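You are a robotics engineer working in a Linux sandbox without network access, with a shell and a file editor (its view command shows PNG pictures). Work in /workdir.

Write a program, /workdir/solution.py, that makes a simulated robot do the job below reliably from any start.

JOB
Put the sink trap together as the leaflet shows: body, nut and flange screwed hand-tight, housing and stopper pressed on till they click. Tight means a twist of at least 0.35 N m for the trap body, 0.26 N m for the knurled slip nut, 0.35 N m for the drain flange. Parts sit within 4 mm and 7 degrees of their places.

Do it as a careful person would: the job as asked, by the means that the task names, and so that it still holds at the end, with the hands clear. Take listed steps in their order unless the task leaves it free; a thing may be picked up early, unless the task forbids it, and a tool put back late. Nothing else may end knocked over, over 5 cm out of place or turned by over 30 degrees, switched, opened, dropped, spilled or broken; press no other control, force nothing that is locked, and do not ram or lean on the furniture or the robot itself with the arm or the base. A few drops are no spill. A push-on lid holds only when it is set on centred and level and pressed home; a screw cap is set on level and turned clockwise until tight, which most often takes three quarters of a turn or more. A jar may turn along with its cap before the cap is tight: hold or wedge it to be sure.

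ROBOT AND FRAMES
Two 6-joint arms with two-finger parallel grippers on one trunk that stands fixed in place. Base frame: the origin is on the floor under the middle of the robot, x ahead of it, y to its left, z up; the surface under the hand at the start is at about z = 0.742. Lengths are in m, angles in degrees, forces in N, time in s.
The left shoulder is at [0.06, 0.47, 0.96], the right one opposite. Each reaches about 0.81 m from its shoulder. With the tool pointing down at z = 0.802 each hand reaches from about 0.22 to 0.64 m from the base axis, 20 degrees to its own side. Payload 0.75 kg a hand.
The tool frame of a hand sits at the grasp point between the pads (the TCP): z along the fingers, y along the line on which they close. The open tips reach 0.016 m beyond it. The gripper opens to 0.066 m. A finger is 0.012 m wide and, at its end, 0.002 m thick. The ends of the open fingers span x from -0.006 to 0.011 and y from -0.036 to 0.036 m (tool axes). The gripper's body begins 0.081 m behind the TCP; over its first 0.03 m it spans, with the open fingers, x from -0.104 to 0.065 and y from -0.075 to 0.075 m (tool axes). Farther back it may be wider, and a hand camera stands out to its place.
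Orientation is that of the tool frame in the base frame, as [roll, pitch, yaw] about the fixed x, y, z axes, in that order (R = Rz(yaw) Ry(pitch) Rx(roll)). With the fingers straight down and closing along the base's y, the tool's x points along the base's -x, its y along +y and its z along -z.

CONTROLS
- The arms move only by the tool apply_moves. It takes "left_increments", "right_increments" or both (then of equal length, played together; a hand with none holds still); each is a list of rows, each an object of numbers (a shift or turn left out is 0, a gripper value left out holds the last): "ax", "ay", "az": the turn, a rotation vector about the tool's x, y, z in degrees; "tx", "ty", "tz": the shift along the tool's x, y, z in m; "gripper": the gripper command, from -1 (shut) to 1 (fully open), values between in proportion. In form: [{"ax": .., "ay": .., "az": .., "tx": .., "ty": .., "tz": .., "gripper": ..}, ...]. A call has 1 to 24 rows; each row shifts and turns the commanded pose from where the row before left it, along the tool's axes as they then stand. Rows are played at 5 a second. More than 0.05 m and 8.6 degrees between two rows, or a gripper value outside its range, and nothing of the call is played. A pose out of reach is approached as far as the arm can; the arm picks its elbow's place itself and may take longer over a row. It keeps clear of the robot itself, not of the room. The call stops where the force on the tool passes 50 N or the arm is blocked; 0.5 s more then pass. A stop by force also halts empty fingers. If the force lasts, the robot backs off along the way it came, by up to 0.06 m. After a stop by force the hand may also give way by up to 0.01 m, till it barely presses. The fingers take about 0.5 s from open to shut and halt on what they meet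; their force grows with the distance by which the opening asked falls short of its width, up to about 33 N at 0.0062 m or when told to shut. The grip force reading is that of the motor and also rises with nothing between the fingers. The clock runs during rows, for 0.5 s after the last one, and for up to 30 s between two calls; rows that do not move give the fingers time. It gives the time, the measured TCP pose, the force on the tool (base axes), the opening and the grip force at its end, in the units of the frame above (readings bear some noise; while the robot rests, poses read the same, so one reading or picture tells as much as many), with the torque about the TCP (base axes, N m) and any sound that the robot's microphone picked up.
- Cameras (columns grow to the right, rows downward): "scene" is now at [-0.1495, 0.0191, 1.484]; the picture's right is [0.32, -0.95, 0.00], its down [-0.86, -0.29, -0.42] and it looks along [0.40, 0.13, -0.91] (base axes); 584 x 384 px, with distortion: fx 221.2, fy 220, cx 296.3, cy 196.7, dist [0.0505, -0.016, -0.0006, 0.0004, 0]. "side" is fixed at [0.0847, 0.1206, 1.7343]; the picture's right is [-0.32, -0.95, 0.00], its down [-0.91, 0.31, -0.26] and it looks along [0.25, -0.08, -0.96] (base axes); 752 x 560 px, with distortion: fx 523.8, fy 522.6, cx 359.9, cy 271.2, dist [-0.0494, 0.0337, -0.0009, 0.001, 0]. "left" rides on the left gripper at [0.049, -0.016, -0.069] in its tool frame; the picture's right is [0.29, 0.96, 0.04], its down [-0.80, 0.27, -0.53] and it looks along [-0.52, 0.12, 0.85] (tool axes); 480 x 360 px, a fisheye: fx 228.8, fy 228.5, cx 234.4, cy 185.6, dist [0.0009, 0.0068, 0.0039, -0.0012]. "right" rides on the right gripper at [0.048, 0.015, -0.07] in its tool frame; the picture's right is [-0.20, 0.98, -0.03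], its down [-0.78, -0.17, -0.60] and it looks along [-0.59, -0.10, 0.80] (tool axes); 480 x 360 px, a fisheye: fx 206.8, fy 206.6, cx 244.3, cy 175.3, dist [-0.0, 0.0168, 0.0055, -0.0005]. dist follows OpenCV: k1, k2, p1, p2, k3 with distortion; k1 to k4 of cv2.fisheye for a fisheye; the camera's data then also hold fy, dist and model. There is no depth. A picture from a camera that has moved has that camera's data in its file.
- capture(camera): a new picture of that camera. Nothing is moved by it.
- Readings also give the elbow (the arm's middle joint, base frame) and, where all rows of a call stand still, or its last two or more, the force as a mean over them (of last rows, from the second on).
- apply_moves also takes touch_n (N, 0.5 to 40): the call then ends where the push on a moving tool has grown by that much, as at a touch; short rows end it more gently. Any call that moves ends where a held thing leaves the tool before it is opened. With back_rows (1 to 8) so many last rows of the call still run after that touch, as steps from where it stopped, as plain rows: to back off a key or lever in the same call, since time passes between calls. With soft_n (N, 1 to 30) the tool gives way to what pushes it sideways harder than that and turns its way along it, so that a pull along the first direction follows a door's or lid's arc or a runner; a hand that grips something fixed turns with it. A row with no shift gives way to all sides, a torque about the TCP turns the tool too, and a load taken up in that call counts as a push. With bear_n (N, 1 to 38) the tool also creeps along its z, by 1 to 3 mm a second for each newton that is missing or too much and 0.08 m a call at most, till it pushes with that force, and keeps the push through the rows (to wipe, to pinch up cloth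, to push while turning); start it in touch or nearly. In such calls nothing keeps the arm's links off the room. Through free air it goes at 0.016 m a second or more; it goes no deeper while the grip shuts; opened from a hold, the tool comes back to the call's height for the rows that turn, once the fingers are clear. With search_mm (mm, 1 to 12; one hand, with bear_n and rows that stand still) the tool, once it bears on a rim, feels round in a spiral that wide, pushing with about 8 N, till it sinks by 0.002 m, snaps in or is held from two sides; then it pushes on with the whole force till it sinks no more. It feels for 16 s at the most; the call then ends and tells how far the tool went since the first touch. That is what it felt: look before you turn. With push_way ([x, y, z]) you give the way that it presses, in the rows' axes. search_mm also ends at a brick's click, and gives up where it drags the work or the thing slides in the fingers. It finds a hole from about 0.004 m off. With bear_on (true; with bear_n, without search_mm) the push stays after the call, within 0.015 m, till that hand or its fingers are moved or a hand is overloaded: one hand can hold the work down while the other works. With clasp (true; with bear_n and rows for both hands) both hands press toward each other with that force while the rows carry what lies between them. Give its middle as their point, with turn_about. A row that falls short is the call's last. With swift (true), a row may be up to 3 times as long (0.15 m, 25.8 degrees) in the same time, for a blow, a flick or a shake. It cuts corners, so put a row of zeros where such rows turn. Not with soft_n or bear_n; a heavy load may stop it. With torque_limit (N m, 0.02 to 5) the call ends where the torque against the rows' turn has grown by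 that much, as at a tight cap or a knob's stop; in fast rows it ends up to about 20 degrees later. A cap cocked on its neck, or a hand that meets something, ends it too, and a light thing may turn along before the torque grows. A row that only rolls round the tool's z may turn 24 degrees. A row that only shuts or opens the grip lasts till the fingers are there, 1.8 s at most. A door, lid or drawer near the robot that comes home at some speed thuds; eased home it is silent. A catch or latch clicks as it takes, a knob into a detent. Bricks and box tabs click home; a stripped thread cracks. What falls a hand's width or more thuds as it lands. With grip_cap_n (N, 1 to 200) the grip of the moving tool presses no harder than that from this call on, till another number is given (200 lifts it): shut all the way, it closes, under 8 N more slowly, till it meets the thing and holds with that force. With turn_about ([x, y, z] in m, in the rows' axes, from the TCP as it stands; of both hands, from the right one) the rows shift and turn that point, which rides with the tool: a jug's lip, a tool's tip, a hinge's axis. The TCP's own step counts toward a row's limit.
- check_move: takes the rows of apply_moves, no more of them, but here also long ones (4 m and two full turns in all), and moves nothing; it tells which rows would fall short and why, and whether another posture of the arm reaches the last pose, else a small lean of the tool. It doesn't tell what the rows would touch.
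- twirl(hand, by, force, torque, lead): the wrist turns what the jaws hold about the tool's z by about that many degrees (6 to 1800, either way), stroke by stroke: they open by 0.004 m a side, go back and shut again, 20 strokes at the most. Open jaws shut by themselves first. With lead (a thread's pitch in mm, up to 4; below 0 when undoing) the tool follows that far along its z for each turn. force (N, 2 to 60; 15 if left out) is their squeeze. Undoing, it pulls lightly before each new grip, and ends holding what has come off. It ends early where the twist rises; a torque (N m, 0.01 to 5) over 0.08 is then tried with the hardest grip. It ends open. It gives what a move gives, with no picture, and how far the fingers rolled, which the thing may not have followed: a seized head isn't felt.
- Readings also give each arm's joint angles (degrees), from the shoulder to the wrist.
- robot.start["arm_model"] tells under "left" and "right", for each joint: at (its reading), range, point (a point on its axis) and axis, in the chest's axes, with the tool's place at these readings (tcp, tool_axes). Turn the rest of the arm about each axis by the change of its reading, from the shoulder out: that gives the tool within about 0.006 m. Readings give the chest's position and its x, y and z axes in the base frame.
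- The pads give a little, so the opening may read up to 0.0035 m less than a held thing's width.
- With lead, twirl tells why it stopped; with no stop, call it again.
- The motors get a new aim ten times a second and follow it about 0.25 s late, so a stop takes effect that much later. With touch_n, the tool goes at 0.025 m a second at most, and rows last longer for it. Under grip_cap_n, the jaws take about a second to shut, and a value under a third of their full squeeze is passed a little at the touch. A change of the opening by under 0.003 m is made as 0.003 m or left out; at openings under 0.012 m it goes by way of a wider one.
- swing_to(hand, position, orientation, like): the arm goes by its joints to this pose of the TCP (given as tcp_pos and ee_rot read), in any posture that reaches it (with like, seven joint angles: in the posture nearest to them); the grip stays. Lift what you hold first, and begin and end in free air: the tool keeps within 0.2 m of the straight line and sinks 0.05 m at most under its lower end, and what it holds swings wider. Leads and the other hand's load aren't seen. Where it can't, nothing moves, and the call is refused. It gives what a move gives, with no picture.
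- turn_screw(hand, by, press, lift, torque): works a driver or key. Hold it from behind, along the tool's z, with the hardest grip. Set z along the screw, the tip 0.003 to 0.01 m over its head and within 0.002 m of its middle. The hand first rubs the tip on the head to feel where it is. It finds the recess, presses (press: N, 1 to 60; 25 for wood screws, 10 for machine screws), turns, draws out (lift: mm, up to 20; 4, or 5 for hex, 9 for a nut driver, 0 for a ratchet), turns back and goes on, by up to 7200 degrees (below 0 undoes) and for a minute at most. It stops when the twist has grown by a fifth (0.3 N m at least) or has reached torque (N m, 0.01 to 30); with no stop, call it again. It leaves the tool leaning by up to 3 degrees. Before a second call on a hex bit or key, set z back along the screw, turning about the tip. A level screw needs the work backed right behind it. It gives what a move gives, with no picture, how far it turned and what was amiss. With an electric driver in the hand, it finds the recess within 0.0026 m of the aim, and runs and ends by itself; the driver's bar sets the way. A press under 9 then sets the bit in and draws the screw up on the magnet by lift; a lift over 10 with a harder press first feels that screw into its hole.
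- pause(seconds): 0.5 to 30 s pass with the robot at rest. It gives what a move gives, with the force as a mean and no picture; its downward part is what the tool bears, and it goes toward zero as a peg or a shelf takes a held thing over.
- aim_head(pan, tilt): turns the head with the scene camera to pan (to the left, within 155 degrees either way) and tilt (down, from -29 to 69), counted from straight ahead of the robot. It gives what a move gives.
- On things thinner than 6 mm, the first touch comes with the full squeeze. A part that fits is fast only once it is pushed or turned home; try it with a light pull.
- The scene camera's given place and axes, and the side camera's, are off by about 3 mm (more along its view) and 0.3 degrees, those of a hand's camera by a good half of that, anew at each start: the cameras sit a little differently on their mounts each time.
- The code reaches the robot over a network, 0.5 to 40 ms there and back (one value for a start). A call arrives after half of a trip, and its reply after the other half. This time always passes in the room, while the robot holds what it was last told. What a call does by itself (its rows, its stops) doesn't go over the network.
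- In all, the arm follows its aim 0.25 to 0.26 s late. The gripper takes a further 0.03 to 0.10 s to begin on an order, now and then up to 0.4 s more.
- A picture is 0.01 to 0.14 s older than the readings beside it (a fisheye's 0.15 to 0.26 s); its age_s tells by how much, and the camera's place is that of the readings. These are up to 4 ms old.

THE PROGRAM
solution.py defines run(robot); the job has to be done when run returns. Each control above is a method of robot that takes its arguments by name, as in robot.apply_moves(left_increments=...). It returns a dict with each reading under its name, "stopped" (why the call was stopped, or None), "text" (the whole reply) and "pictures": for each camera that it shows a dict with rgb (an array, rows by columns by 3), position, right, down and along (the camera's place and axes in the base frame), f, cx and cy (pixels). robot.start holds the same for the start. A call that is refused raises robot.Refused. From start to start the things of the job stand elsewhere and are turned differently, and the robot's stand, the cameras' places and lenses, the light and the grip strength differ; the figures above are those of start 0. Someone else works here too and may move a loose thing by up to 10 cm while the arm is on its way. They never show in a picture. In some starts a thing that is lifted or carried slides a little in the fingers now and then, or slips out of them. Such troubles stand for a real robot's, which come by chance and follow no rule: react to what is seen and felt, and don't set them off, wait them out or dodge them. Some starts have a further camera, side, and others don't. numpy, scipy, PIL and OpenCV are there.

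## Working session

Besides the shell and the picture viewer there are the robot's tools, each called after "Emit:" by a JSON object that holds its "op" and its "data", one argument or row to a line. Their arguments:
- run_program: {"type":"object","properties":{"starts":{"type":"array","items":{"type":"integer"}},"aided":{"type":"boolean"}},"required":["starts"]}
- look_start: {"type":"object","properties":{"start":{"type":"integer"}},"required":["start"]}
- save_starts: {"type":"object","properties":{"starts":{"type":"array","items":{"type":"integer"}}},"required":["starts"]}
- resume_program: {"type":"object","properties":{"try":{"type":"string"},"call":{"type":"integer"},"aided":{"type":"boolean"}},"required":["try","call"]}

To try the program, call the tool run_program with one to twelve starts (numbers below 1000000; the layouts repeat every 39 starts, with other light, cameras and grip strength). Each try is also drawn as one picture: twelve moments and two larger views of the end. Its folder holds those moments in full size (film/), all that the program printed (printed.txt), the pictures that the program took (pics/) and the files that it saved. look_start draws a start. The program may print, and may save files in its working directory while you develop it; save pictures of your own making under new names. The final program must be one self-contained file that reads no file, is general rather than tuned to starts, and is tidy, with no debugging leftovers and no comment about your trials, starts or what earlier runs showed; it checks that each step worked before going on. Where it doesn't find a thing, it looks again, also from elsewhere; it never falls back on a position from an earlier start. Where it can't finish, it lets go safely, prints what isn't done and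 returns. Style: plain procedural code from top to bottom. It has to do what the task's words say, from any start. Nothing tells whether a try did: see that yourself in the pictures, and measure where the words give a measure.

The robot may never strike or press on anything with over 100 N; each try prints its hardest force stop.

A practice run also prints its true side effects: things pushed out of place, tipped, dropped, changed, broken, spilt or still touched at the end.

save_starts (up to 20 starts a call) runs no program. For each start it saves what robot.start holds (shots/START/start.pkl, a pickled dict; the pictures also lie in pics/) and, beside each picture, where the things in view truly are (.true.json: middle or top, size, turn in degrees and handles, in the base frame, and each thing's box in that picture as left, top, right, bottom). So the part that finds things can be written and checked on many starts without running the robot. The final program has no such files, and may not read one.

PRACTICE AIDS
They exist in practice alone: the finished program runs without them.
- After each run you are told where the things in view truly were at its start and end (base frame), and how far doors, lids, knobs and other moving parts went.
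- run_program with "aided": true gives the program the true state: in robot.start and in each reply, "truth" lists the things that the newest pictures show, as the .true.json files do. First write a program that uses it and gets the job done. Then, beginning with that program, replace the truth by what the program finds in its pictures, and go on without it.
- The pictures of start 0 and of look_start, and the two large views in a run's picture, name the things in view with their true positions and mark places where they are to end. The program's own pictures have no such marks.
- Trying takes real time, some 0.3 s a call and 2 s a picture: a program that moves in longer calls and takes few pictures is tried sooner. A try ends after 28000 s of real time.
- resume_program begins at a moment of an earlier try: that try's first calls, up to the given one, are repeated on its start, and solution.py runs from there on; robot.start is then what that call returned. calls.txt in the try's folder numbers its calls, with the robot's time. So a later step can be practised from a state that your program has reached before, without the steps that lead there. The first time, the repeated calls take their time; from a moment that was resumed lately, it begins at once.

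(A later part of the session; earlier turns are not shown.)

```bash
cd /workdir && cat src/30_cam.py src/35_calib.py src/40_parts.py
```

```text
# ---------------------------------------------------------------- cameras

def snap(job, arm):
    """Take a picture with a hand's camera and keep the readings that go with it."""
    lens = job.robot.capture(camera=arm.name)["pictures"][arm.name]
    told = pose(Rotation.from_matrix(np.array([lens["right"], lens["down"], lens["along"]]).T).as_matrix(),
                lens["position"])
    arm.lens = lens
    if arm.mount is None:
        arm.mount = inverse(chain(arm, arm.read)[0]) @ told
    return Record(arm=arm, lens=lens, rgb=np.ascontiguousarray(lens["rgb"], np.uint8), gap=arm.gap,
                  reads={each.name: each.read.copy() for each in job.arms}, smooth=None, clear=None, maps={})


def camera_in_tool(arm):
    return pose(turn(arm.errors[12:]) @ arm.mount[:3, :3], arm.mount[:3, 3] + arm.errors[9:12])


def camera_pose(shot):
    return tool_pose(shot.arm, shot.reads[shot.arm.name]) @ camera_in_tool(shot.arm)


def to_pixels(lens, points):
    """Fisheye projection of points given in the camera's frame."""
    across = np.hypot(points[..., 0], points[..., 1]) + 1e-12
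    angle = np.arctan2(across, points[..., 2])
    bent = angle * np.polyval(np.r_[lens["dist"][3::-1], 1], np.minimum(angle, 1.5) ** 2)
    return points[..., :2] * (bent / across)[..., None] * [lens["f"], lens["fy"]] + [lens["cx"], lens["cy"]]


def to_rays(lens, pixels):
    flat = (np.asarray(pixels, float) - [lens["cx"], lens["cy"]]) / [lens["f"], lens["fy"]]
    bent = angle = length(flat)[..., None]
    for _ in range(8):
        angle = bent / np.polyval(np.r_[lens["dist"][3::-1], 1], np.minimum(angle, 1.5) ** 2)
    return np.concatenate([unit(flat) * np.sin(angle), np.cos(angle)], -1)


def project(shot, points):
    return to_pixels(shot.lens, apply(inverse(camera_pose(shot)), points))


def sample(image, pixels):
    """Image values at an array of pixel positions; zero outside the picture."""
    flat = pixels.reshape(-1, 2).astype(np.float32)
    grid = np.resize(flat, (len(flat) // 1024 + 1, 1024, 2))
    values = cv2.remap(image, grid, None, cv2.INTER_LINEAR)
    return values.reshape((-1,) + image.shape[2:])[:len(flat)].reshape(pixels.shape[:-1] + image.shape[2:])


def gaze_pose(arm, eye, target, ahead):
    """Tool pose that puts the camera at eye, with the target seen just past the fingertips."""
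    camera = camera_in_tool(arm)[:3, 3]
    sight = unit([0.022, 0, 0.016] - camera)
    rotation = Rotation.align_vectors([unit(target - eye), ahead], [sight, [-1, 0, 0]], [np.inf, 1])[0].as_matrix()
    return pose(rotation, eye - rotation @ camera)


# ---------------------------------------------------------------- finding the arms' errors

PIXEL = 1 / 215.0
READ_NOISE = 0.03 * DEG
ERROR_SPREAD = np.r_[np.array([1.5, 1, 1, 3, 3, 3, 0.6, 0.8, 0.8]) * DEG, [2 * MM] * 3, [0.2 * DEG] * 3]


def finger_hulls(gap):
    """Corners of the convex pieces that make up both fingers, in the tool's frame."""
    levels = np.array([(17, -1, 10, 3), (0, -9, 14, 9), (-56, -34, 28, 30), (-80, -34, 28, 36)]) * MM
    return [np.array([[x, side * (gap / 2 + y), z] for z, low, high, thick in levels[k:k + 2]
                      for x in (low, high) for y in (0, thick)]) for side in (-1, 1) for k in range(3)]


def paint_hull(mask, pixels):
    cv2.fillConvexPoly(mask, cv2.convexHull(np.round(pixels).astype(np.int32)), 0)


def clear_view(shot):
    """Mask of the picture without the fingers and the lens's dark rim."""
    if shot.clear is None:
        mask = np.zeros(shot.lens["rgb"].shape[:2], np.uint8)
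        centre = np.array([shot.lens["cx"], shot.lens["cy"]])
        rim = to_pixels(shot.lens, np.array([np.sin(58 * DEG), 0, np.cos(58 * DEG)])) - centre
        cv2.circle(mask, np.round(centre).astype(int).tolist(), int(rim[0]), 1, -1)
        into_camera = inverse(camera_in_tool(shot.arm))
        for hull in finger_hulls(shot.gap):
            points = np.vstack([(hull[:, None] * k + hull * (1 - k)).reshape(-1, 3) for k in (0.25, 0.5)])
            paint_hull(mask, to_pixels(shot.lens, apply(into_camera, points)))
        shot.clear = cv2.erode(mask, np.ones((5, 5)), borderValue=0)
    return shot.clear


def camera_slopes(job, shots):
    """How each camera shifts and turns with both arms' errors and with each picture's reading noise."""
    slopes = np.zeros((len(shots), 6, 30 + 6 * len(shots)))
    for k, shot in enumerate(shots):
        arm, read, first = shot.arm, shot.reads[shot.arm.name], 15 * (shot.arm is job.arms[1])
        joints = jacobian(arm, true_angles(arm, read), camera_pose(shot)[:3, 3])
        slopes[k, :, first:first + 9] = joints @ joint_errors(arm, read)
        slopes[k, :, first + 9:first + 15] = np.kron(np.eye(2), tool_pose(arm, read)[:3, :3])
        slopes[k, :, 30 + 6 * k:36 + 6 * k] = joints
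    return slopes


def correct_arms(job, shots, change):
    for k, arm in enumerate(job.arms):
        arm.errors = arm.errors + change[15 * k:15 * k + 15]
    for shot, noise in zip(shots, change[30:].reshape(-1, 6)):
        shot.reads[shot.arm.name] += noise
        shot.clear = None


def match_features(shots):
    """Rays to distinct spots in all pictures, the picture of each, and the pairs that look alike."""
    sift = cv2.SIFT_create(1200, contrastThreshold=0.012, enable_precise_upscale=True)
    rays, looks, pairs = [], [], []
    for shot in shots:
        spots, look = sift.detectAndCompute(cv2.cvtColor(shot.rgb, cv2.COLOR_RGB2GRAY), clear_view(shot))
        fine = np.array([spot.size < 10 for spot in spots])
        rays.append(to_rays(shot.lens, [spot.pt for spot in spots])[fine])
        looks.append(np.sqrt(look / look.sum(1, keepdims=True))[fine])
    first = np.cumsum([0] + [len(r) for r in rays])
    for i in range(len(shots)):
        for j in range(i):
            unlike = 1 - looks[i] @ looks[j].T
            mine, theirs = np.arange(len(unlike)), unlike.argmin(1)
            best, second = np.partition(unlike, 1, axis=1)[:, :2].T
            good = (unlike.argmin(0)[theirs] == mine) & (best < 0.65 * second)
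            pairs.append(np.c_[first[i] + mine[good], first[j] + theirs[good]])
    return np.vstack(rays), np.repeat(np.arange(len(shots)), np.diff(first)), np.vstack(pairs)


def world_rays(shots, rays, picture):
    cameras = np.array([camera_pose(shot) for shot in shots])[picture]
    return cameras[:, :3, 3], np.einsum("nij,nj->ni", cameras[:, :3, :3], rays)


def make_rays_meet(job, shots, rays, picture, pairs):
    """First estimate of the arms' errors: matched rays have to cross. Returns the pairs that do."""
    one, two = pairs.T
    spread = np.tile(ERROR_SPREAD, 2)
    for tolerance in np.geomspace(12, 0.6, 24):
        eyes, ways = world_rays(shots, rays, picture)
        a, b, base = ways[one], ways[two], eyes[two] - eyes[one]
        size = PIXEL * np.sqrt(length(np.cross(base, a)) ** 2 + length(np.cross(base, b)) ** 2 + 1e-4)
        normal = np.cross(a, b)
        miss = (normal * base).sum(1) / size
        cameras = camera_slopes(job, shots)[:, :, :30]
        slope = (np.einsum("ni,nij->nj", np.c_[-normal, np.cross(a, np.cross(b, base))], cameras[picture[one]])
                 + np.einsum("ni,nij->nj", np.c_[normal, np.cross(b, np.cross(base, a))], cameras[picture[two]]))
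        slope /= size[:, None]
        weight = 0.1 / (tolerance ** 2 + miss ** 2)
        errors = np.concatenate([arm.errors for arm in job.arms])
        correct_arms(job, [], -np.linalg.solve((slope.T * weight) @ slope + np.diag(spread ** -2),
                                               slope.T @ (weight * miss) + errors / spread ** 2))
    return pairs[abs(miss) < 1.5]


def triangulate(eyes, ways, spot):
    """Where each spot's rays meet, each ray's miss in pixels, and how wide apart the spot's rays are."""
    across = np.eye(3) - ways[:, :, None] * ways[:, None, :]
    miss = np.zeros(len(spot))
    for _ in range(8):
        weighted = across / (1 + miss ** 2)[:, None, None]
        normal, pull = np.zeros((spot.max() + 1, 3, 3)), np.zeros((spot.max() + 1, 3, 1))
        np.add.at(normal, spot, weighted)
        np.add.at(pull, spot, weighted @ eyes[:, :, None])
        points = np.linalg.solve(normal + 1e-12 * np.eye(3), pull)[:, :, 0]
        miss = length(unit(points[spot] - eyes) - ways) / PIXEL
    values = abs(np.linalg.eigvalsh(normal)) + 1e-20
    return points, miss, np.sqrt(values[:, 0] / values[:, 2])


def calibrate(job, shots):
    """Bundle adjustment of the joints' and camera mounts' errors on spots that several pictures share."""
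    rays, picture, pairs = match_features(shots)
    pairs = make_rays_meet(job, shots, rays, picture, pairs)
    links = sparse.coo_matrix((np.ones(len(pairs)), pairs.T), (len(rays),) * 2)
    spot = connected_components(links, directed=False)[1]
    points, miss, width = triangulate(*world_rays(shots, rays, picture), spot)
    keep = (miss < 2.5) & (width[spot] > 0.03)
    keep &= np.bincount(spot, keep)[spot] >= 3
    rays, picture = rays[keep], picture[keep]
    used, spot = np.unique(spot[keep], return_inverse=True)
    points, rows = points[used], np.arange(len(rays) + 1)
    spread = np.r_[np.tile(ERROR_SPREAD, 2), np.full(6 * len(shots), READ_NOISE)]
    total = np.r_[job.arms[0].errors, job.arms[1].errors, np.zeros(6 * len(shots))]
    for _ in range(15):
        eyes, ways = world_rays(shots, rays, picture)
        seen, far = unit(points[spot] - eyes), length(points[spot] - eyes)
        miss = length(seen - ways) / PIXEL
        weight = (1 / PIXEL / np.sqrt(0.1 + miss ** 2))[:, None, None]
        by_point = (np.eye(3) - seen[:, :, None] * seen[:, None, :]) / far[:, None, None] * weight
        by_camera = np.concatenate([-by_point, cross_matrix(ways) * weight], 2)
        cameras = sparse.bsr_matrix((by_camera, picture, rows), (3 * len(rays), 6 * len(shots))).tocsr()
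        spots = sparse.bsr_matrix((by_point, spot, rows), (3 * len(rays), 3 * len(points))).tocsr()
        firmness = np.zeros((len(points), 3, 3)) + 10 * np.eye(3)
        np.add.at(firmness, spot, by_point.transpose(0, 2, 1) @ by_point)
        give = sparse.block_diag(np.linalg.inv(firmness)).tocsr()
        residual, coupling = ((seen - ways) * weight[:, 0]).ravel(), cameras.T @ spots
        slopes = camera_slopes(job, shots).reshape(6 * len(shots), -1)
        normal = slopes.T @ (cameras.T @ cameras - coupling @ give @ coupling.T).toarray() @ slopes
        pull = slopes.T @ (cameras.T @ residual - coupling @ (give @ (spots.T @ residual)))
        change = -np.linalg.solve(normal + np.diag(spread ** -2), pull + total / spread ** 2)
        points -= (give @ (spots.T @ residual + coupling.T @ (slopes @ change))).reshape(-1, 3)
        total += change
        correct_arms(job, shots, change)
    return Record(points=points, miss=np.median(miss), count=np.bincount(picture, miss < 0.7, len(shots)),
                  firmness=normal + np.diag(spread ** -2))


# ---------------------------------------------------------------- parts

# Each part is a stack of tubes, in mm at the nominal size:
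# inner radius, outer radius, bottom, top, and the bevels of the top's inner and outer edge.
SHAPES = {
    "cup": [(18.8, 27, 1, 40, 0, 0), (18.8, 22.5, 40, 52, 0.7, 0.8)],
    "strainer": [(14, 17.2, 0, 17.5, 0, 0), (0, 2.5, 17.5, 41.5, 0, 0), (0, 6.4, 41.5, 55.3, 0, 0)],
    "gasket": [(23.2, 27, 0, 3, 0, 0)],
    "body": [(16.5, 27, 0, 44, 0, 3.7), (16.5, 20, 44, 56, 0.7, 0.8)],
    "pipe": [(13, 16, 0, 75, 0.6, 0.6)],
    "washer": [(16.7, 19.5, 0, 6, 0, 0)],
    "nut": [(16.4, 24.8, 0, 18, 0, 1.1)],
    "housing": [(16.4, 20, 0, 16, 0, 0), (16.4, 26.7, 16, 33, 0, 0), (16.4, 19.7, 33, 39, 0.7, 0.7)],
    "seal": [(20.5, 27, 0, 7, 0, 0)],
    "flange": [(12.5, 16, 0, 13.5, 0, 0), (12.5, 29, 13.5, 21, 1, 1)],
    "stopper": [(0, 11.8, 0, 17, 0, 0), (0, 24, 17, 24, 0, 0.9)],
}
RINGS = ("gasket", "washer", "seal")
EDGE_STEPS = np.arange(-12, 12.1, 0.5)


def make_part(name, frame):
    """frame: the middle of the part's underside, in the base frame or, while a hand holds it, in the tool's."""
    return Record(name=name, shape=np.array(SHAPES[name]) * MM, frame=frame, hand=None, heading=0.0, turned=0.0)


def carrier_of(part, shot=None):
    return np.eye(4) if part.hand is None else tool_pose(part.hand, shot and shot.reads[part.hand.name])


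def place_of(part, shot=None):
    return carrier_of(part, shot) @ part.frame


def behind(tubes, points, eye):
    """Which of the points the tubes hide from the eye; all in the tubes' frame."""
    solids = np.vstack([tubes[:, :4] - tubes[:, 5:] * [0, 0, 0, 1], tubes[:, :4] + tubes[:, [4, 5, 5, 5]] * [1, -1, 0, 0]])
    inner, outer, low, high = (solids + np.array([1, -1, 1, -1]) * 0.15 * MM).T[:, :, None]
    way = eye - points + 1e-9
    ends = np.sort(np.clip([(low - points[:, 2]) / way[:, 2], (high - points[:, 2]) / way[:, 2]], 0, 1), 0)
    closest = np.clip(-(points * way)[:, :2].sum(1) / (way ** 2)[:, :2].sum(1), *ends)
    radius = length(points[:, :2] + np.array([*ends, closest])[..., None] * way[:, :2])
    return np.any((ends[1] > ends[0]) & (radius[2] < outer) & (radius.max(0) > inner), 0)


def rims(part):
    """Radius and height of the circular edges that show on a part, at the nominal size."""
    if part.name in RINGS:
        return np.array([(r, z) for r in part.shape[0, :2] for z in (0.5 * MM, part.shape[0, 3] - 0.4 * MM)])
    found = set()
    for inner, _, _, high, bevel, _ in part.shape[part.shape[:, 0] > 0][-1:]:
        found |= {(inner + bevel, high), (inner, high - bevel)}
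    for _, outer, low, high, _, bevel in part.shape:
        found |= {(outer, low), (outer, high - bevel), (outer - bevel, high)}
    return np.array(sorted(found))


def outline(job, part, eye, spacing):
    """Points on the rims and flanks that the eye sees, and the way the outline runs there."""
    tubes, points, ways = part.shape * job.scale, [], []
    for radius, z in rims(part) * job.scale:
        angle = np.linspace(0, 2 * np.pi, int(2 * np.pi * radius / spacing), endpoint=False)
        points.append(np.c_[radius * np.cos(angle), radius * np.sin(angle), z + 0 * angle])
        ways.append(np.c_[-np.sin(angle), np.cos(angle), 0 * angle])
    for _, outer, low, high, _, bevel in tubes[tubes[:, 1] < 0.7 * length(eye[:2])]:
        z = np.arange(low + spacing / 2, high - bevel, spacing)[:, None]
        for side in (-1, 1):
            points.append(outer * heading(np.arctan2(eye[1], eye[0]) + side * np.arccos(outer / length(eye[:2])))
                          + z * UP)
            ways.append(UP + 0 * z)
    points, ways = np.vstack(points), np.vstack(ways)
    seen = ~behind(tubes, points, eye)
    return points[seen], ways[seen]


def contrast(shot):
    """The picture, smoothed a little, on a scale on which its grain is about the same everywhere."""
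    if shot.smooth is None:
        shot.smooth = cv2.GaussianBlur(np.sqrt(shot.rgb.astype(np.float32) + 20), (0, 0), 0.7)
    return shot.smooth


def edge_map(shot, blur):
    """Which way the picture's edges run, as the cosine and sine of twice the angle; strong ones count no more."""
    if blur not in shot.maps:
        x, y = (cv2.Scharr(contrast(shot), cv2.CV_32F, k, 1 - k, scale=1 / 32) for k in (1, 0))
        power = (x * x + y * y).sum(2)
        level = 0.5 * power + cv2.GaussianBlur(power, (0, 0), 1.5) + 0.1
        field = np.dstack([(y * y - x * x).sum(2), -2 * (x * y).sum(2)]) * (clear_view(shot) / level)[..., None]
        shot.maps[blur] = cv2.GaussianBlur(field, (0, 0), blur)
    return shot.maps[blur]


def in_sight(job, shot, part, others, spacing):
    """The part's outline in the base frame, without what the fingers and other parts hide."""
    frame, eye = place_of(part, shot), camera_pose(shot)[:3, 3]
    points, ways = outline(job, part, apply(inverse(frame), eye), spacing)
    points = apply(frame, points)
    seen = sample(clear_view(shot), project(shot, points)) > 0
    for other in others:
        into = inverse(place_of(other, shot))
        apart = angle_between(-apply(into, eye), into[:3, :3] @ (frame[:3, 3] - eye))
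        if other is not part and apart * length(apply(into, eye)) < 0.11:
            seen &= ~behind(other.shape * job.scale, apply(into, points), apply(into, eye))
    return points[seen], ways[seen] @ frame[:3, :3].T


def edges_near(job, shot, part, others=(), spacing=2 * MM):
    """Follow a part's outline through a picture. Gives its points, how the picture's outline shifts
    crosswise when they move, and where and how strong the edges are that lie beside each."""
    points, ways = in_sight(job, shot, part, others, spacing)
    nudged = project(shot, points[:, None] + 0.1 * MM * np.eye(4, 3, -1))
    pixels, slope = nudged[:, 0], (nudged[:, 1:] - nudged[:, :1]) / (0.1 * MM)
    along = np.einsum("ni,nij->nj", ways, slope)
    across = unit(along)[:, ::-1] * [1, -1]
    grid = pixels[:, None] + across[:, None] * EDGE_STEPS[:, None]
    profile = sum(sample(contrast(shot), grid + k * spacing * along[:, None]) for k in (-0.33, 0, 0.33)) / 3
    step = length(profile[:, 2:] - profile[:, :-2])
    before, at, after = step[:, :-2], step[:, 1:-1], step[:, 2:]
    peak = (at > before) & (at >= after) & (sample(clear_view(shot), grid[:, 2:-2]) > 0)
    return Record(points=points, pixels=pixels, slope=np.einsum("nij,nj->ni", slope, across),
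                  offset=EDGE_STEPS[2:-2] + peak * 0.25 * (after - before) / (abs(2 * at - before - after) + 1e-9),
                  strength=peak * at ** 2 / (at ** 2 + 0.6 ** 2), span=np.minimum(length(along) * spacing, 4))


def likeness(edges, blur):
    """For each outline point: how well edges within blur pixels bear it out, and their mean offset."""
    weight = edges.strength * np.exp(-0.5 * (edges.offset / blur) ** 2)
    total = weight.sum(1)
    return np.minimum(total, 1), (weight * edges.offset).sum(1) / (total + 1e-9)


def try_shifts(job, shots, parts, others, shifts, blur=0.7, spacing=4 * MM):
    """How well the parts' outlines would lie on the pictures' edges after each of the shifts."""
    total, count = np.zeros(len(shifts)), 1
    for shot in shots:
        for part in parts:
            points, ways = in_sight(job, shot, part, others, spacing)
            along = unit(project(shot, points + 0.1 * MM * ways) - project(shot, points))
            wanted = np.c_[along[:, 0] ** 2 - along[:, 1] ** 2, 2 * along.prod(1)]
            carried = (place_of(part, shot) @ inverse(place_of(part, shots[0])))[:3, :3]
            found = sample(edge_map(shot, blur), project(shot, points + (shifts @ carried.T)[:, None]))
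            total, count = total + np.einsum("nki,ki->n", found, wanted), count + len(points)
    return total / count


def lattice(reach, step):
    """Shifts in even steps, up to a reach along x, y and z."""
    axes = [np.arange(-int(r / step), int(r / step) + 1) * step for r in reach]
    return np.stack(np.meshgrid(*axes, indexing="ij"), -1).reshape(-1, 3)


def move_parts(parts, move, shot=None):
    for part in parts:
        part.frame = inverse(carrier_of(part, shot)) @ move @ place_of(part, shot)


def rough_fit(job, shots, parts, others, wide, high):
    shifts = lattice((wide, wide, high), 1.2 * MM)
    move_parts(parts, pose(np.eye(3), shifts[try_shifts(job, shots, parts, others, shifts).argmax()]), shots[0])


def fit_parts(job, shots, parts, others=(), doubt=3 * MM, tilt=2 * DEG, size=1e-5, lift=9 * MM):
    """Shift and tilt parts that hang together until their outlines lie on the pictures' edges.
    Returns the share of the outline that is borne out."""
    start = place_of(parts[0], shots[0])
    spread = np.r_[3 * doubt, 3 * doubt, lift, tilt, tilt, size, np.full(3 * len(shots), 0.3 * MM)]
    total, score = np.zeros(len(spread)), 0.0
    for reach in np.geomspace(doubt, 0.15 * MM, 14):
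        normal, pull, borne, whole = np.diag(spread ** -2), -total / spread ** 2, 0, 1e-9
        frame = place_of(parts[0], shots[0])
        centre = apply(frame, parts[0].shape[-1, 3] * job.scale * UP)
        for k, shot in enumerate(shots):
            carried = place_of(parts[0], shot) @ inverse(frame)
            for part in parts:
                edges = edges_near(job, shot, part, [*parts, *others])
                slope = edges.slope @ carried[:3, :3]
                lever = apply(inverse(carried), edges.points) - centre
                rows = np.zeros((len(slope), len(spread)))
                rows[:, :6] = np.c_[slope, np.cross(lever, slope) @ start[:3, :2], (lever * slope).sum(1)]
                rows[:, 6 + 3 * k:9 + 3 * k] = slope * (part.hand is not shot.arm)
                edges.offset = edges.offset - (rows[:, 6:] @ total[6:])[:, None]
                blur = np.clip(reach * length(slope), 0.6, 5)
                weight, offset = likeness(edges, blur[:, None])
                borne, whole = borne + weight @ edges.span, whole + edges.span.sum()
                weight = 0.05 * weight * edges.span / blur ** 2
                normal += (rows.T * weight) @ rows
                pull += rows.T @ (weight * offset)
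        change = np.linalg.solve(normal, pull) * 1.3
        total += change
        job.scale *= 1 + change[5]
        move_parts(parts, shifted(swung(np.eye(4), turn(start[:3, :2] @ change[3:5]), centre),
                                  change[:3] + change[5] * (frame[:3, 3] - centre)), shots[0])
        score = borne / whole
    return score
```

```bash
cd /workdir && cat src/50_survey.py src/55_find.py src/60_moves.py src/70_look.py
```

```text
# ---------------------------------------------------------------- looking round

PARKED = np.array([5, 0, 85, 0, 90, 0]) * DEG
FINGERS_DOWN = np.diag([-1.0, 1.0, -1.0])


def survey_pose(arm, x, y, z, yaw, lean):
    """A pose on the arm's own side; yaw counts toward the other side, lean away from the shoulder."""
    side = np.sign(arm.shoulder[1])
    place = np.array([x, side * y, z])
    outward = unit((place - arm.shoulder) * [1, 1, 0])
    return pose(turn(np.cross(outward, UP) * lean * DEG) @ about(2, -side * yaw * DEG) @ FINGERS_DOWN, place)


def survey(job, arm):
    """Pictures of the board and the leaflet from many postures of one arm."""
    places = [(0.33, 0.38, 0.93, 10, 0), (0.28, 0.22, 0.91, 0, -12), (0.30, 0.06, 0.91, -10, -5),
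              (0.42, 0.03, 0.90, 10, 8), (0.56, 0.06, 0.91, -40, 25), (0.52, 0.20, 0.90, 20, 0),
              (0.52, 0.34, 0.92, 70, -10), (0.42, 0.22, 0.89, 110, 0), (0.44, 0.15, 0.92, 185, 0),
              (0.40, 0.15, 0.89, -80, 0), (0.36, 0.12, 1.02, 15, 5), (0.50, 0.10, 0.92, 25, 35),
              (0.46, 0.02, 0.93, 40, 85), (0.38, -0.02, 0.94, 55, 80)]
    shots = []
    for place in places:
        q = solve(arm, survey_pose(arm, *place))
        swing(job, arm, q)
        follow(job, arm, [q])
        shots.append(snap(job, arm))
    swing(job, arm, PARKED)
    return shots


def map_surroundings(job, points):
    """Keep the spots of the leaflet and other scenery, the rails' place, and how far the board surely goes."""
    places = np.array([part.frame[:3, 3] for part in job.parts.values()])
    above = points[:, 2] - job.board
    apart = KDTree(places[:, :2]).query(points[:, :2])[0]
    points = points[(above > 0.02) & (above < 0.27) & (points[:, 0] > 0.3) & ((apart > 0.06) | (above > 0.1))]
    job.scenery = KDTree(points[KDTree(points).query(points, 5)[0][:, 4] < 0.04])
    job.rails = [job.parts[name].frame[:3, 3].copy() for name in RINGS]
    corners = cv2.convexHull(np.float32(places[places[:, 2] > job.board - 2.5 * MM, :2]))[:, 0]
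    job.board_outline = np.c_[corners, np.full(len(corners), job.board)]


# ---------------------------------------------------------------- moving clear of things

TIP = np.array([4 * MM, 0, 16 * MM])
HAND_BOXES = np.array([[(-36, -76, -112), (31, 76, -75)], [(-112, -22, -136), (-36, 22, -96)],
                       [(36, -29, -92), (64, 29, -64)], [(-42, -42, -230), (42, 42, -112)]]) * MM


def hand_points(gap):
    """Points that fill the fingers, and points that fill the rest of the hand, in the tool's frame."""
    fingers = [hull[:4] * k + hull[4:] * (1 - k) for hull in finger_hulls(gap) for k in np.linspace(0, 1, 5)]
    fingers += [(level[:2] + level[2:]) / 2 for level in fingers]
    boxes = [np.stack(np.meshgrid(*[np.linspace(a, b, int((b - a) / 0.022) + 2) for a, b in box.T]), -1)
             for box in HAND_BOXES]
    return np.vstack(fingers), np.vstack([box.reshape(-1, 3) for box in boxes])


def bulk(job, part):
    """Radius, bottom and top of cylinders that hold a part, whichever way the body's outlet points."""
    outlet = [(48 * MM, 13 * MM, 43 * MM)] * (part.name == "body")
    return np.array([*part.shape[:, 1:4], *outlet]) * job.scale


def load_points(job, arm):
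    """Points round the held part, in the tool's frame."""
    if not arm.holds:
        return np.zeros((0, 3))
    ring = np.array([heading(angle) for angle in np.arange(12) * 30 * DEG])
    return apply(arm.holds.frame, np.vstack([radius * ring + z * UP for radius, *ends in bulk(job, arm.holds) for z in ends]))


def distance_to(job, part, points):
    local = apply(inverse(place_of(part)), points)
    radius, low, high = bulk(job, part).T[:, :, None]
    gaps = np.stack([length(local[:, :2]) - radius, np.maximum(low - local[:, 2], local[:, 2] - high)], -1)
    return (length(np.maximum(gaps, 0)) + np.minimum(gaps.max(2), 0)).min()


def clearance(job, arm, tool, gap, skip=(), load=None):
    """Room between a hand at this pose, with any load in it, and everything round it."""
    fingers, body = hand_points(gap)
    if load is not None:
        fingers = np.vstack([fingers, load])
    points = apply(tool, np.vstack([fingers, body]))
    room = [points[len(fingers):, 2].min() - job.board - 8 * MM, job.scenery.query(points)[0].min() - 15 * MM]
    return min(room + [distance_to(job, part, points) for part in job.parts.values()
                       if part.hand is None and part.name not in skip])


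def nearest_posture(arm, tool, near):
    """Joint angles for a pose, drawn in toward the shoulder if it is out of reach."""
    inward = unit((arm.shoulder - tool[:3, 3]) * [1, 1, 0])
    for draw in np.arange(0, 0.2, 0.004):
        q = solve(arm, shifted(tool, inward * draw), near)
        if q is not None:
            return q
    raise RuntimeError("a pose is out of the %s arm's reach" % arm.name)


def eased(arm, first, last, step):
    """Joint angles from first to last, gently at both ends."""
    one, two = chain(arm, first)[0], chain(arm, last)[0]
    count = int(max(length(two[:3, 3] - one[:3, 3]) / step, abs(last - first).max() / (6 * DEG))) + 1
    return [first + (last - first) * (1 - np.cos(np.pi * k / count)) / 2 for k in range(1, count + 1)]


def travel(job, arm, goal):
    """Go to a tool pose: up, across at the lowest height that clears everything, and down."""
    first = true_angles(arm)
    last = nearest_posture(arm, goal, None)
    ends = [chain(arm, q)[0] for q in (first, last)]
    load = load_points(job, arm)
    for height in job.board + np.arange(0.04, 0.38, 0.03):
        rise, over = [nearest_posture(arm, shifted(tool, UP * max(height - tool[2, 3], 0)), q)
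                      for tool, q in zip(ends, (first, last))]
        if all(clearance(job, arm, chain(arm, q)[0], arm.gap, load=load) > 10 * MM
               for q in [rise] + eased(arm, rise, over, 20 * MM)):
            break
    stops = [first, rise, over, last]
    path = [q for one, two in zip(stops, stops[1:]) for q in eased(arm, one, two, 20 * MM)]
    follow(job, arm, path)


def pressing(arm, q, force):
    """Further motor aim with which the fingertips press straight down."""
    return -jacobian(arm, q, apply(chain(arm, q)[0], TIP * UP))[2] * force / STIFFNESS


def work_point(arm):
    """The underside of the part in the hand, or else the fingertips, in the tool's frame."""
    return arm.holds.frame[:3, 3] if arm.holds else TIP


def miss_of(arm, goal):
    return apply(tool_pose(arm), work_point(arm)) - apply(goal, work_point(arm))


def feed(job, arm, goal, most=4.0, way=-UP):
    """Go on straight to a pose in short steps, shortest at both ends, where touches are expected.
    Stops once the hand presses with the given force; returns the distance that is left."""
    miss = miss_of(arm, goal)
    first, left, lag, free, push = -miss @ way, -miss @ way, 0.0, -arm.force @ way, 0.0
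    while left > 0.8 * MM and (lag < 2 * MM or push < most) and push < most + 5 and lag < 20 * MM:
        step = np.clip(0.4 * min(left, first - left) * (lag < 1.5 * MM and push < 2), 2 * MM, 6 * MM)
        step = min(step, max(left, 1.2 * MM))
        creep(job, arm, apply(tool_pose(arm), work_point(arm)), step * way, -0.6 * (miss + left * way))
        miss = miss_of(arm, goal)
        gone, left, push = left + miss @ way, -miss @ way, -arm.force @ way - free
        lag = max(lag + step - gone, 0) * (0.5 if gone > 0.5 * step else 1)
        free += 0.4 * push * (lag < 1 * MM)
        trace(job, arm, "down", step, miss, lag / MM)
    return left


def straight(job, arm, goal, free=False):
    """Go straight to a pose with the same orientation, gently at first."""
    shift = tool_pose(arm)[:3, 3] - goal[:3, 3]
    shares = 1 - np.linspace(0, 1, int(length(shift) / (7 * MM)) + 3)[1:] ** 1.5
    follow(job, arm, [nearest_posture(arm, shifted(goal, shift * share), true_angles(arm)) for share in shares], free)


def rise(job, arm, height):
    straight(job, arm, shifted(tool_pose(arm), height * UP))


def run_up(arm, goal):
    """Where a descent to a pose begins: above it and a little aside, so that shoulder and elbow are already
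    turning their way when the hand gets there."""
    _, axes, points = chain(arm, nearest_posture(arm, goal, None))
    swings = np.cross(axes[1:3], points[3] - points[1:3])
    return 18 * MM * UP + 0.7 * DEG * np.sign(UP @ np.linalg.pinv(swings)) @ swings


def line_up(job, arm, goal, slack=1 * MM):
    """Come down to a pose in free air; go up and come again if the hand ends beside it."""
    offset, start = np.zeros(3), run_up(arm, goal)
    for _ in range(3):
        if length(miss_of(arm, goal) - start) > 5 * MM:
            straight(job, arm, shifted(goal, start + offset))
        straight(job, arm, shifted(goal, 0.45 * start + offset), free=True)
        feed(job, arm, goal)
        if length(miss_of(arm, goal)[:2]) < slack:
            return
        offset = offset - miss_of(arm, goal) * [1, 1, 0]


def leaning(yaw, lean):
    """Orientation of a hand whose fingers point down and, by the lean, toward the heading yaw."""
    return about(2, yaw) @ about(1, -lean) @ FINGERS_DOWN


def park(job, arm):
    if abs(true_angles(arm) - PARKED).max() > 5 * DEG:
        travel(job, arm, chain(arm, PARKED)[0])


def other_arm(job, arm):
    return job.arms[arm is job.arms[0]]


# ---------------------------------------------------------------- close looks

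FOUND = 0.24


def top_of(job, part):
    return apply(place_of(part), part.shape[-1, 3] * job.scale * UP)


def outward(arm, point):
    return np.arctan2(*(point - arm.shoulder)[1::-1])


def viewpoints(job, arm, parts):
    """Two tool poses, well apart, from which the hand's camera sees much of the parts' outlines."""
    target, options = top_of(job, parts[0]), []
    tool, load = tool_pose(arm), load_points(job, arm)
    shot = Record(arm=arm, lens=arm.lens, gap=arm.gap, clear=None, reads={a.name: a.read for a in job.arms})
    for lean in (0, 15, 30, 45):
        yaw = outward(arm, target)
        rotation = leaning(yaw, lean * DEG)
        lowest = (np.vstack([hand_points(arm.gap)[0], load]) @ rotation[2]).min()
        for back in (-50, -25, 0, 25, 50):
            for aside in (-60, -30, 30, 60):
                place = target + about(2, yaw) @ [-back * MM, aside * MM, 16 * MM - lowest]
                q = solve(arm, pose(rotation, place))
                if q is None or clearance(job, arm, pose(rotation, place), arm.gap, load=load) < 10 * MM:
                    continue
                shot.reads[arm.name] = q - joint_errors(arm, q) @ arm.errors[:9]
                eye = camera_pose(shot)[:3, 3]
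                seen = sum(len(in_sight(job, shot, part, job.parts.values(), 6 * MM)[0]) for part in parts)
                options.append((seen / length(eye - target), unit(eye - target), pose(rotation, place)))
    pairs = [(one, two) for k, one in enumerate(options) for two in options[:k]]
    if not pairs:
        raise RuntimeError("the %s hand can't get a view of the %s" % (arm.name, parts[0].name))
    best = max(pairs, key=lambda p: p[0][0] * p[1][0] * min(length(p[0][1] - p[1][1]), 0.6))
    return sorted((option[2] for option in best), key=lambda view: length(view[:3, 3] - tool[:3, 3]))


def two_views(job, arm, parts):
    shots = []
    for view in viewpoints(job, arm, parts):
        travel(job, arm, view)
        shots.append(snap(job, arm))
    return shots


def refit(job, shots, parts, wide=0.0, tilt=0.01 * DEG, high=0.2 * MM):
    """Bring parts that hang together into line with the pictures; wide and high: how far off they may be."""
    others, before = list(job.parts.values()), place_of(parts[0], shots[0])
    if wide:
        rough_fit(job, shots, parts, others, wide, high)
    score = fit_parts(job, shots, parts, others, doubt=1.2 * MM + 10 * MM * tilt, tilt=tilt, lift=high)
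    trace_fit(job, shots, parts, before, score)
    return score


def check_load(job, arm, shots):
    """See how the held part sits in the fingers, in which it may have slid."""
    part, before = arm.holds, arm.holds.frame
    firm, frame = refit(job, shots, [part], tilt=(3 if part.name in RINGS else 0.7) * DEG, high=0.7 * MM), part.frame
    part.frame = before
    slid = refit(job, shots, [part], wide=7 * MM, tilt=7 * DEG, high=7 * MM)
    if slid < firm + 0.05:
        part.frame = frame
    if max(firm, slid) < FOUND:
        raise RuntimeError("the %s doesn't show in the fingers" % part.name)


def on_axis(job, height):
    """A point on the trap's axis, at a height in mm of the nominal size."""
    return job.parts["cup"].frame[:3, 3] + height * MM * job.scale * UP


def height_of(job, point):
    return (point[2] - job.parts["cup"].frame[2, 3]) / MM / job.scale


def upper_parts(job):
    """The firm parts at the top of the trap as far as it is built, the topmost first."""
    parts = [job.parts[name] for name in job.built if name not in RINGS + ("strainer",)]
    parts.sort(key=lambda part: -top_of(job, part)[2])
    return [part for part in parts if top_of(job, part)[2] > top_of(job, parts[0])[2] - 50 * MM]


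def centre_trap(job, point):
    for name in job.built:
        job.parts[name].frame = pose(np.eye(3), [point[0], point[1], job.parts[name].frame[2, 3]])


def check_trap(job, shots, part, high=0.2 * MM):
    """Find the trap's axis where it passes through one of its parts."""
    parts = upper_parts(job)
    refit(job, shots, parts, wide=9 * MM)
    centre_trap(job, parts[0].frame[:3, 3])
    score = refit(job, shots, [part], high=high)
    centre_trap(job, part.frame[:3, 3])
    if score < FOUND:
        raise RuntimeError("the %s doesn't show where it was" % part.name)
```

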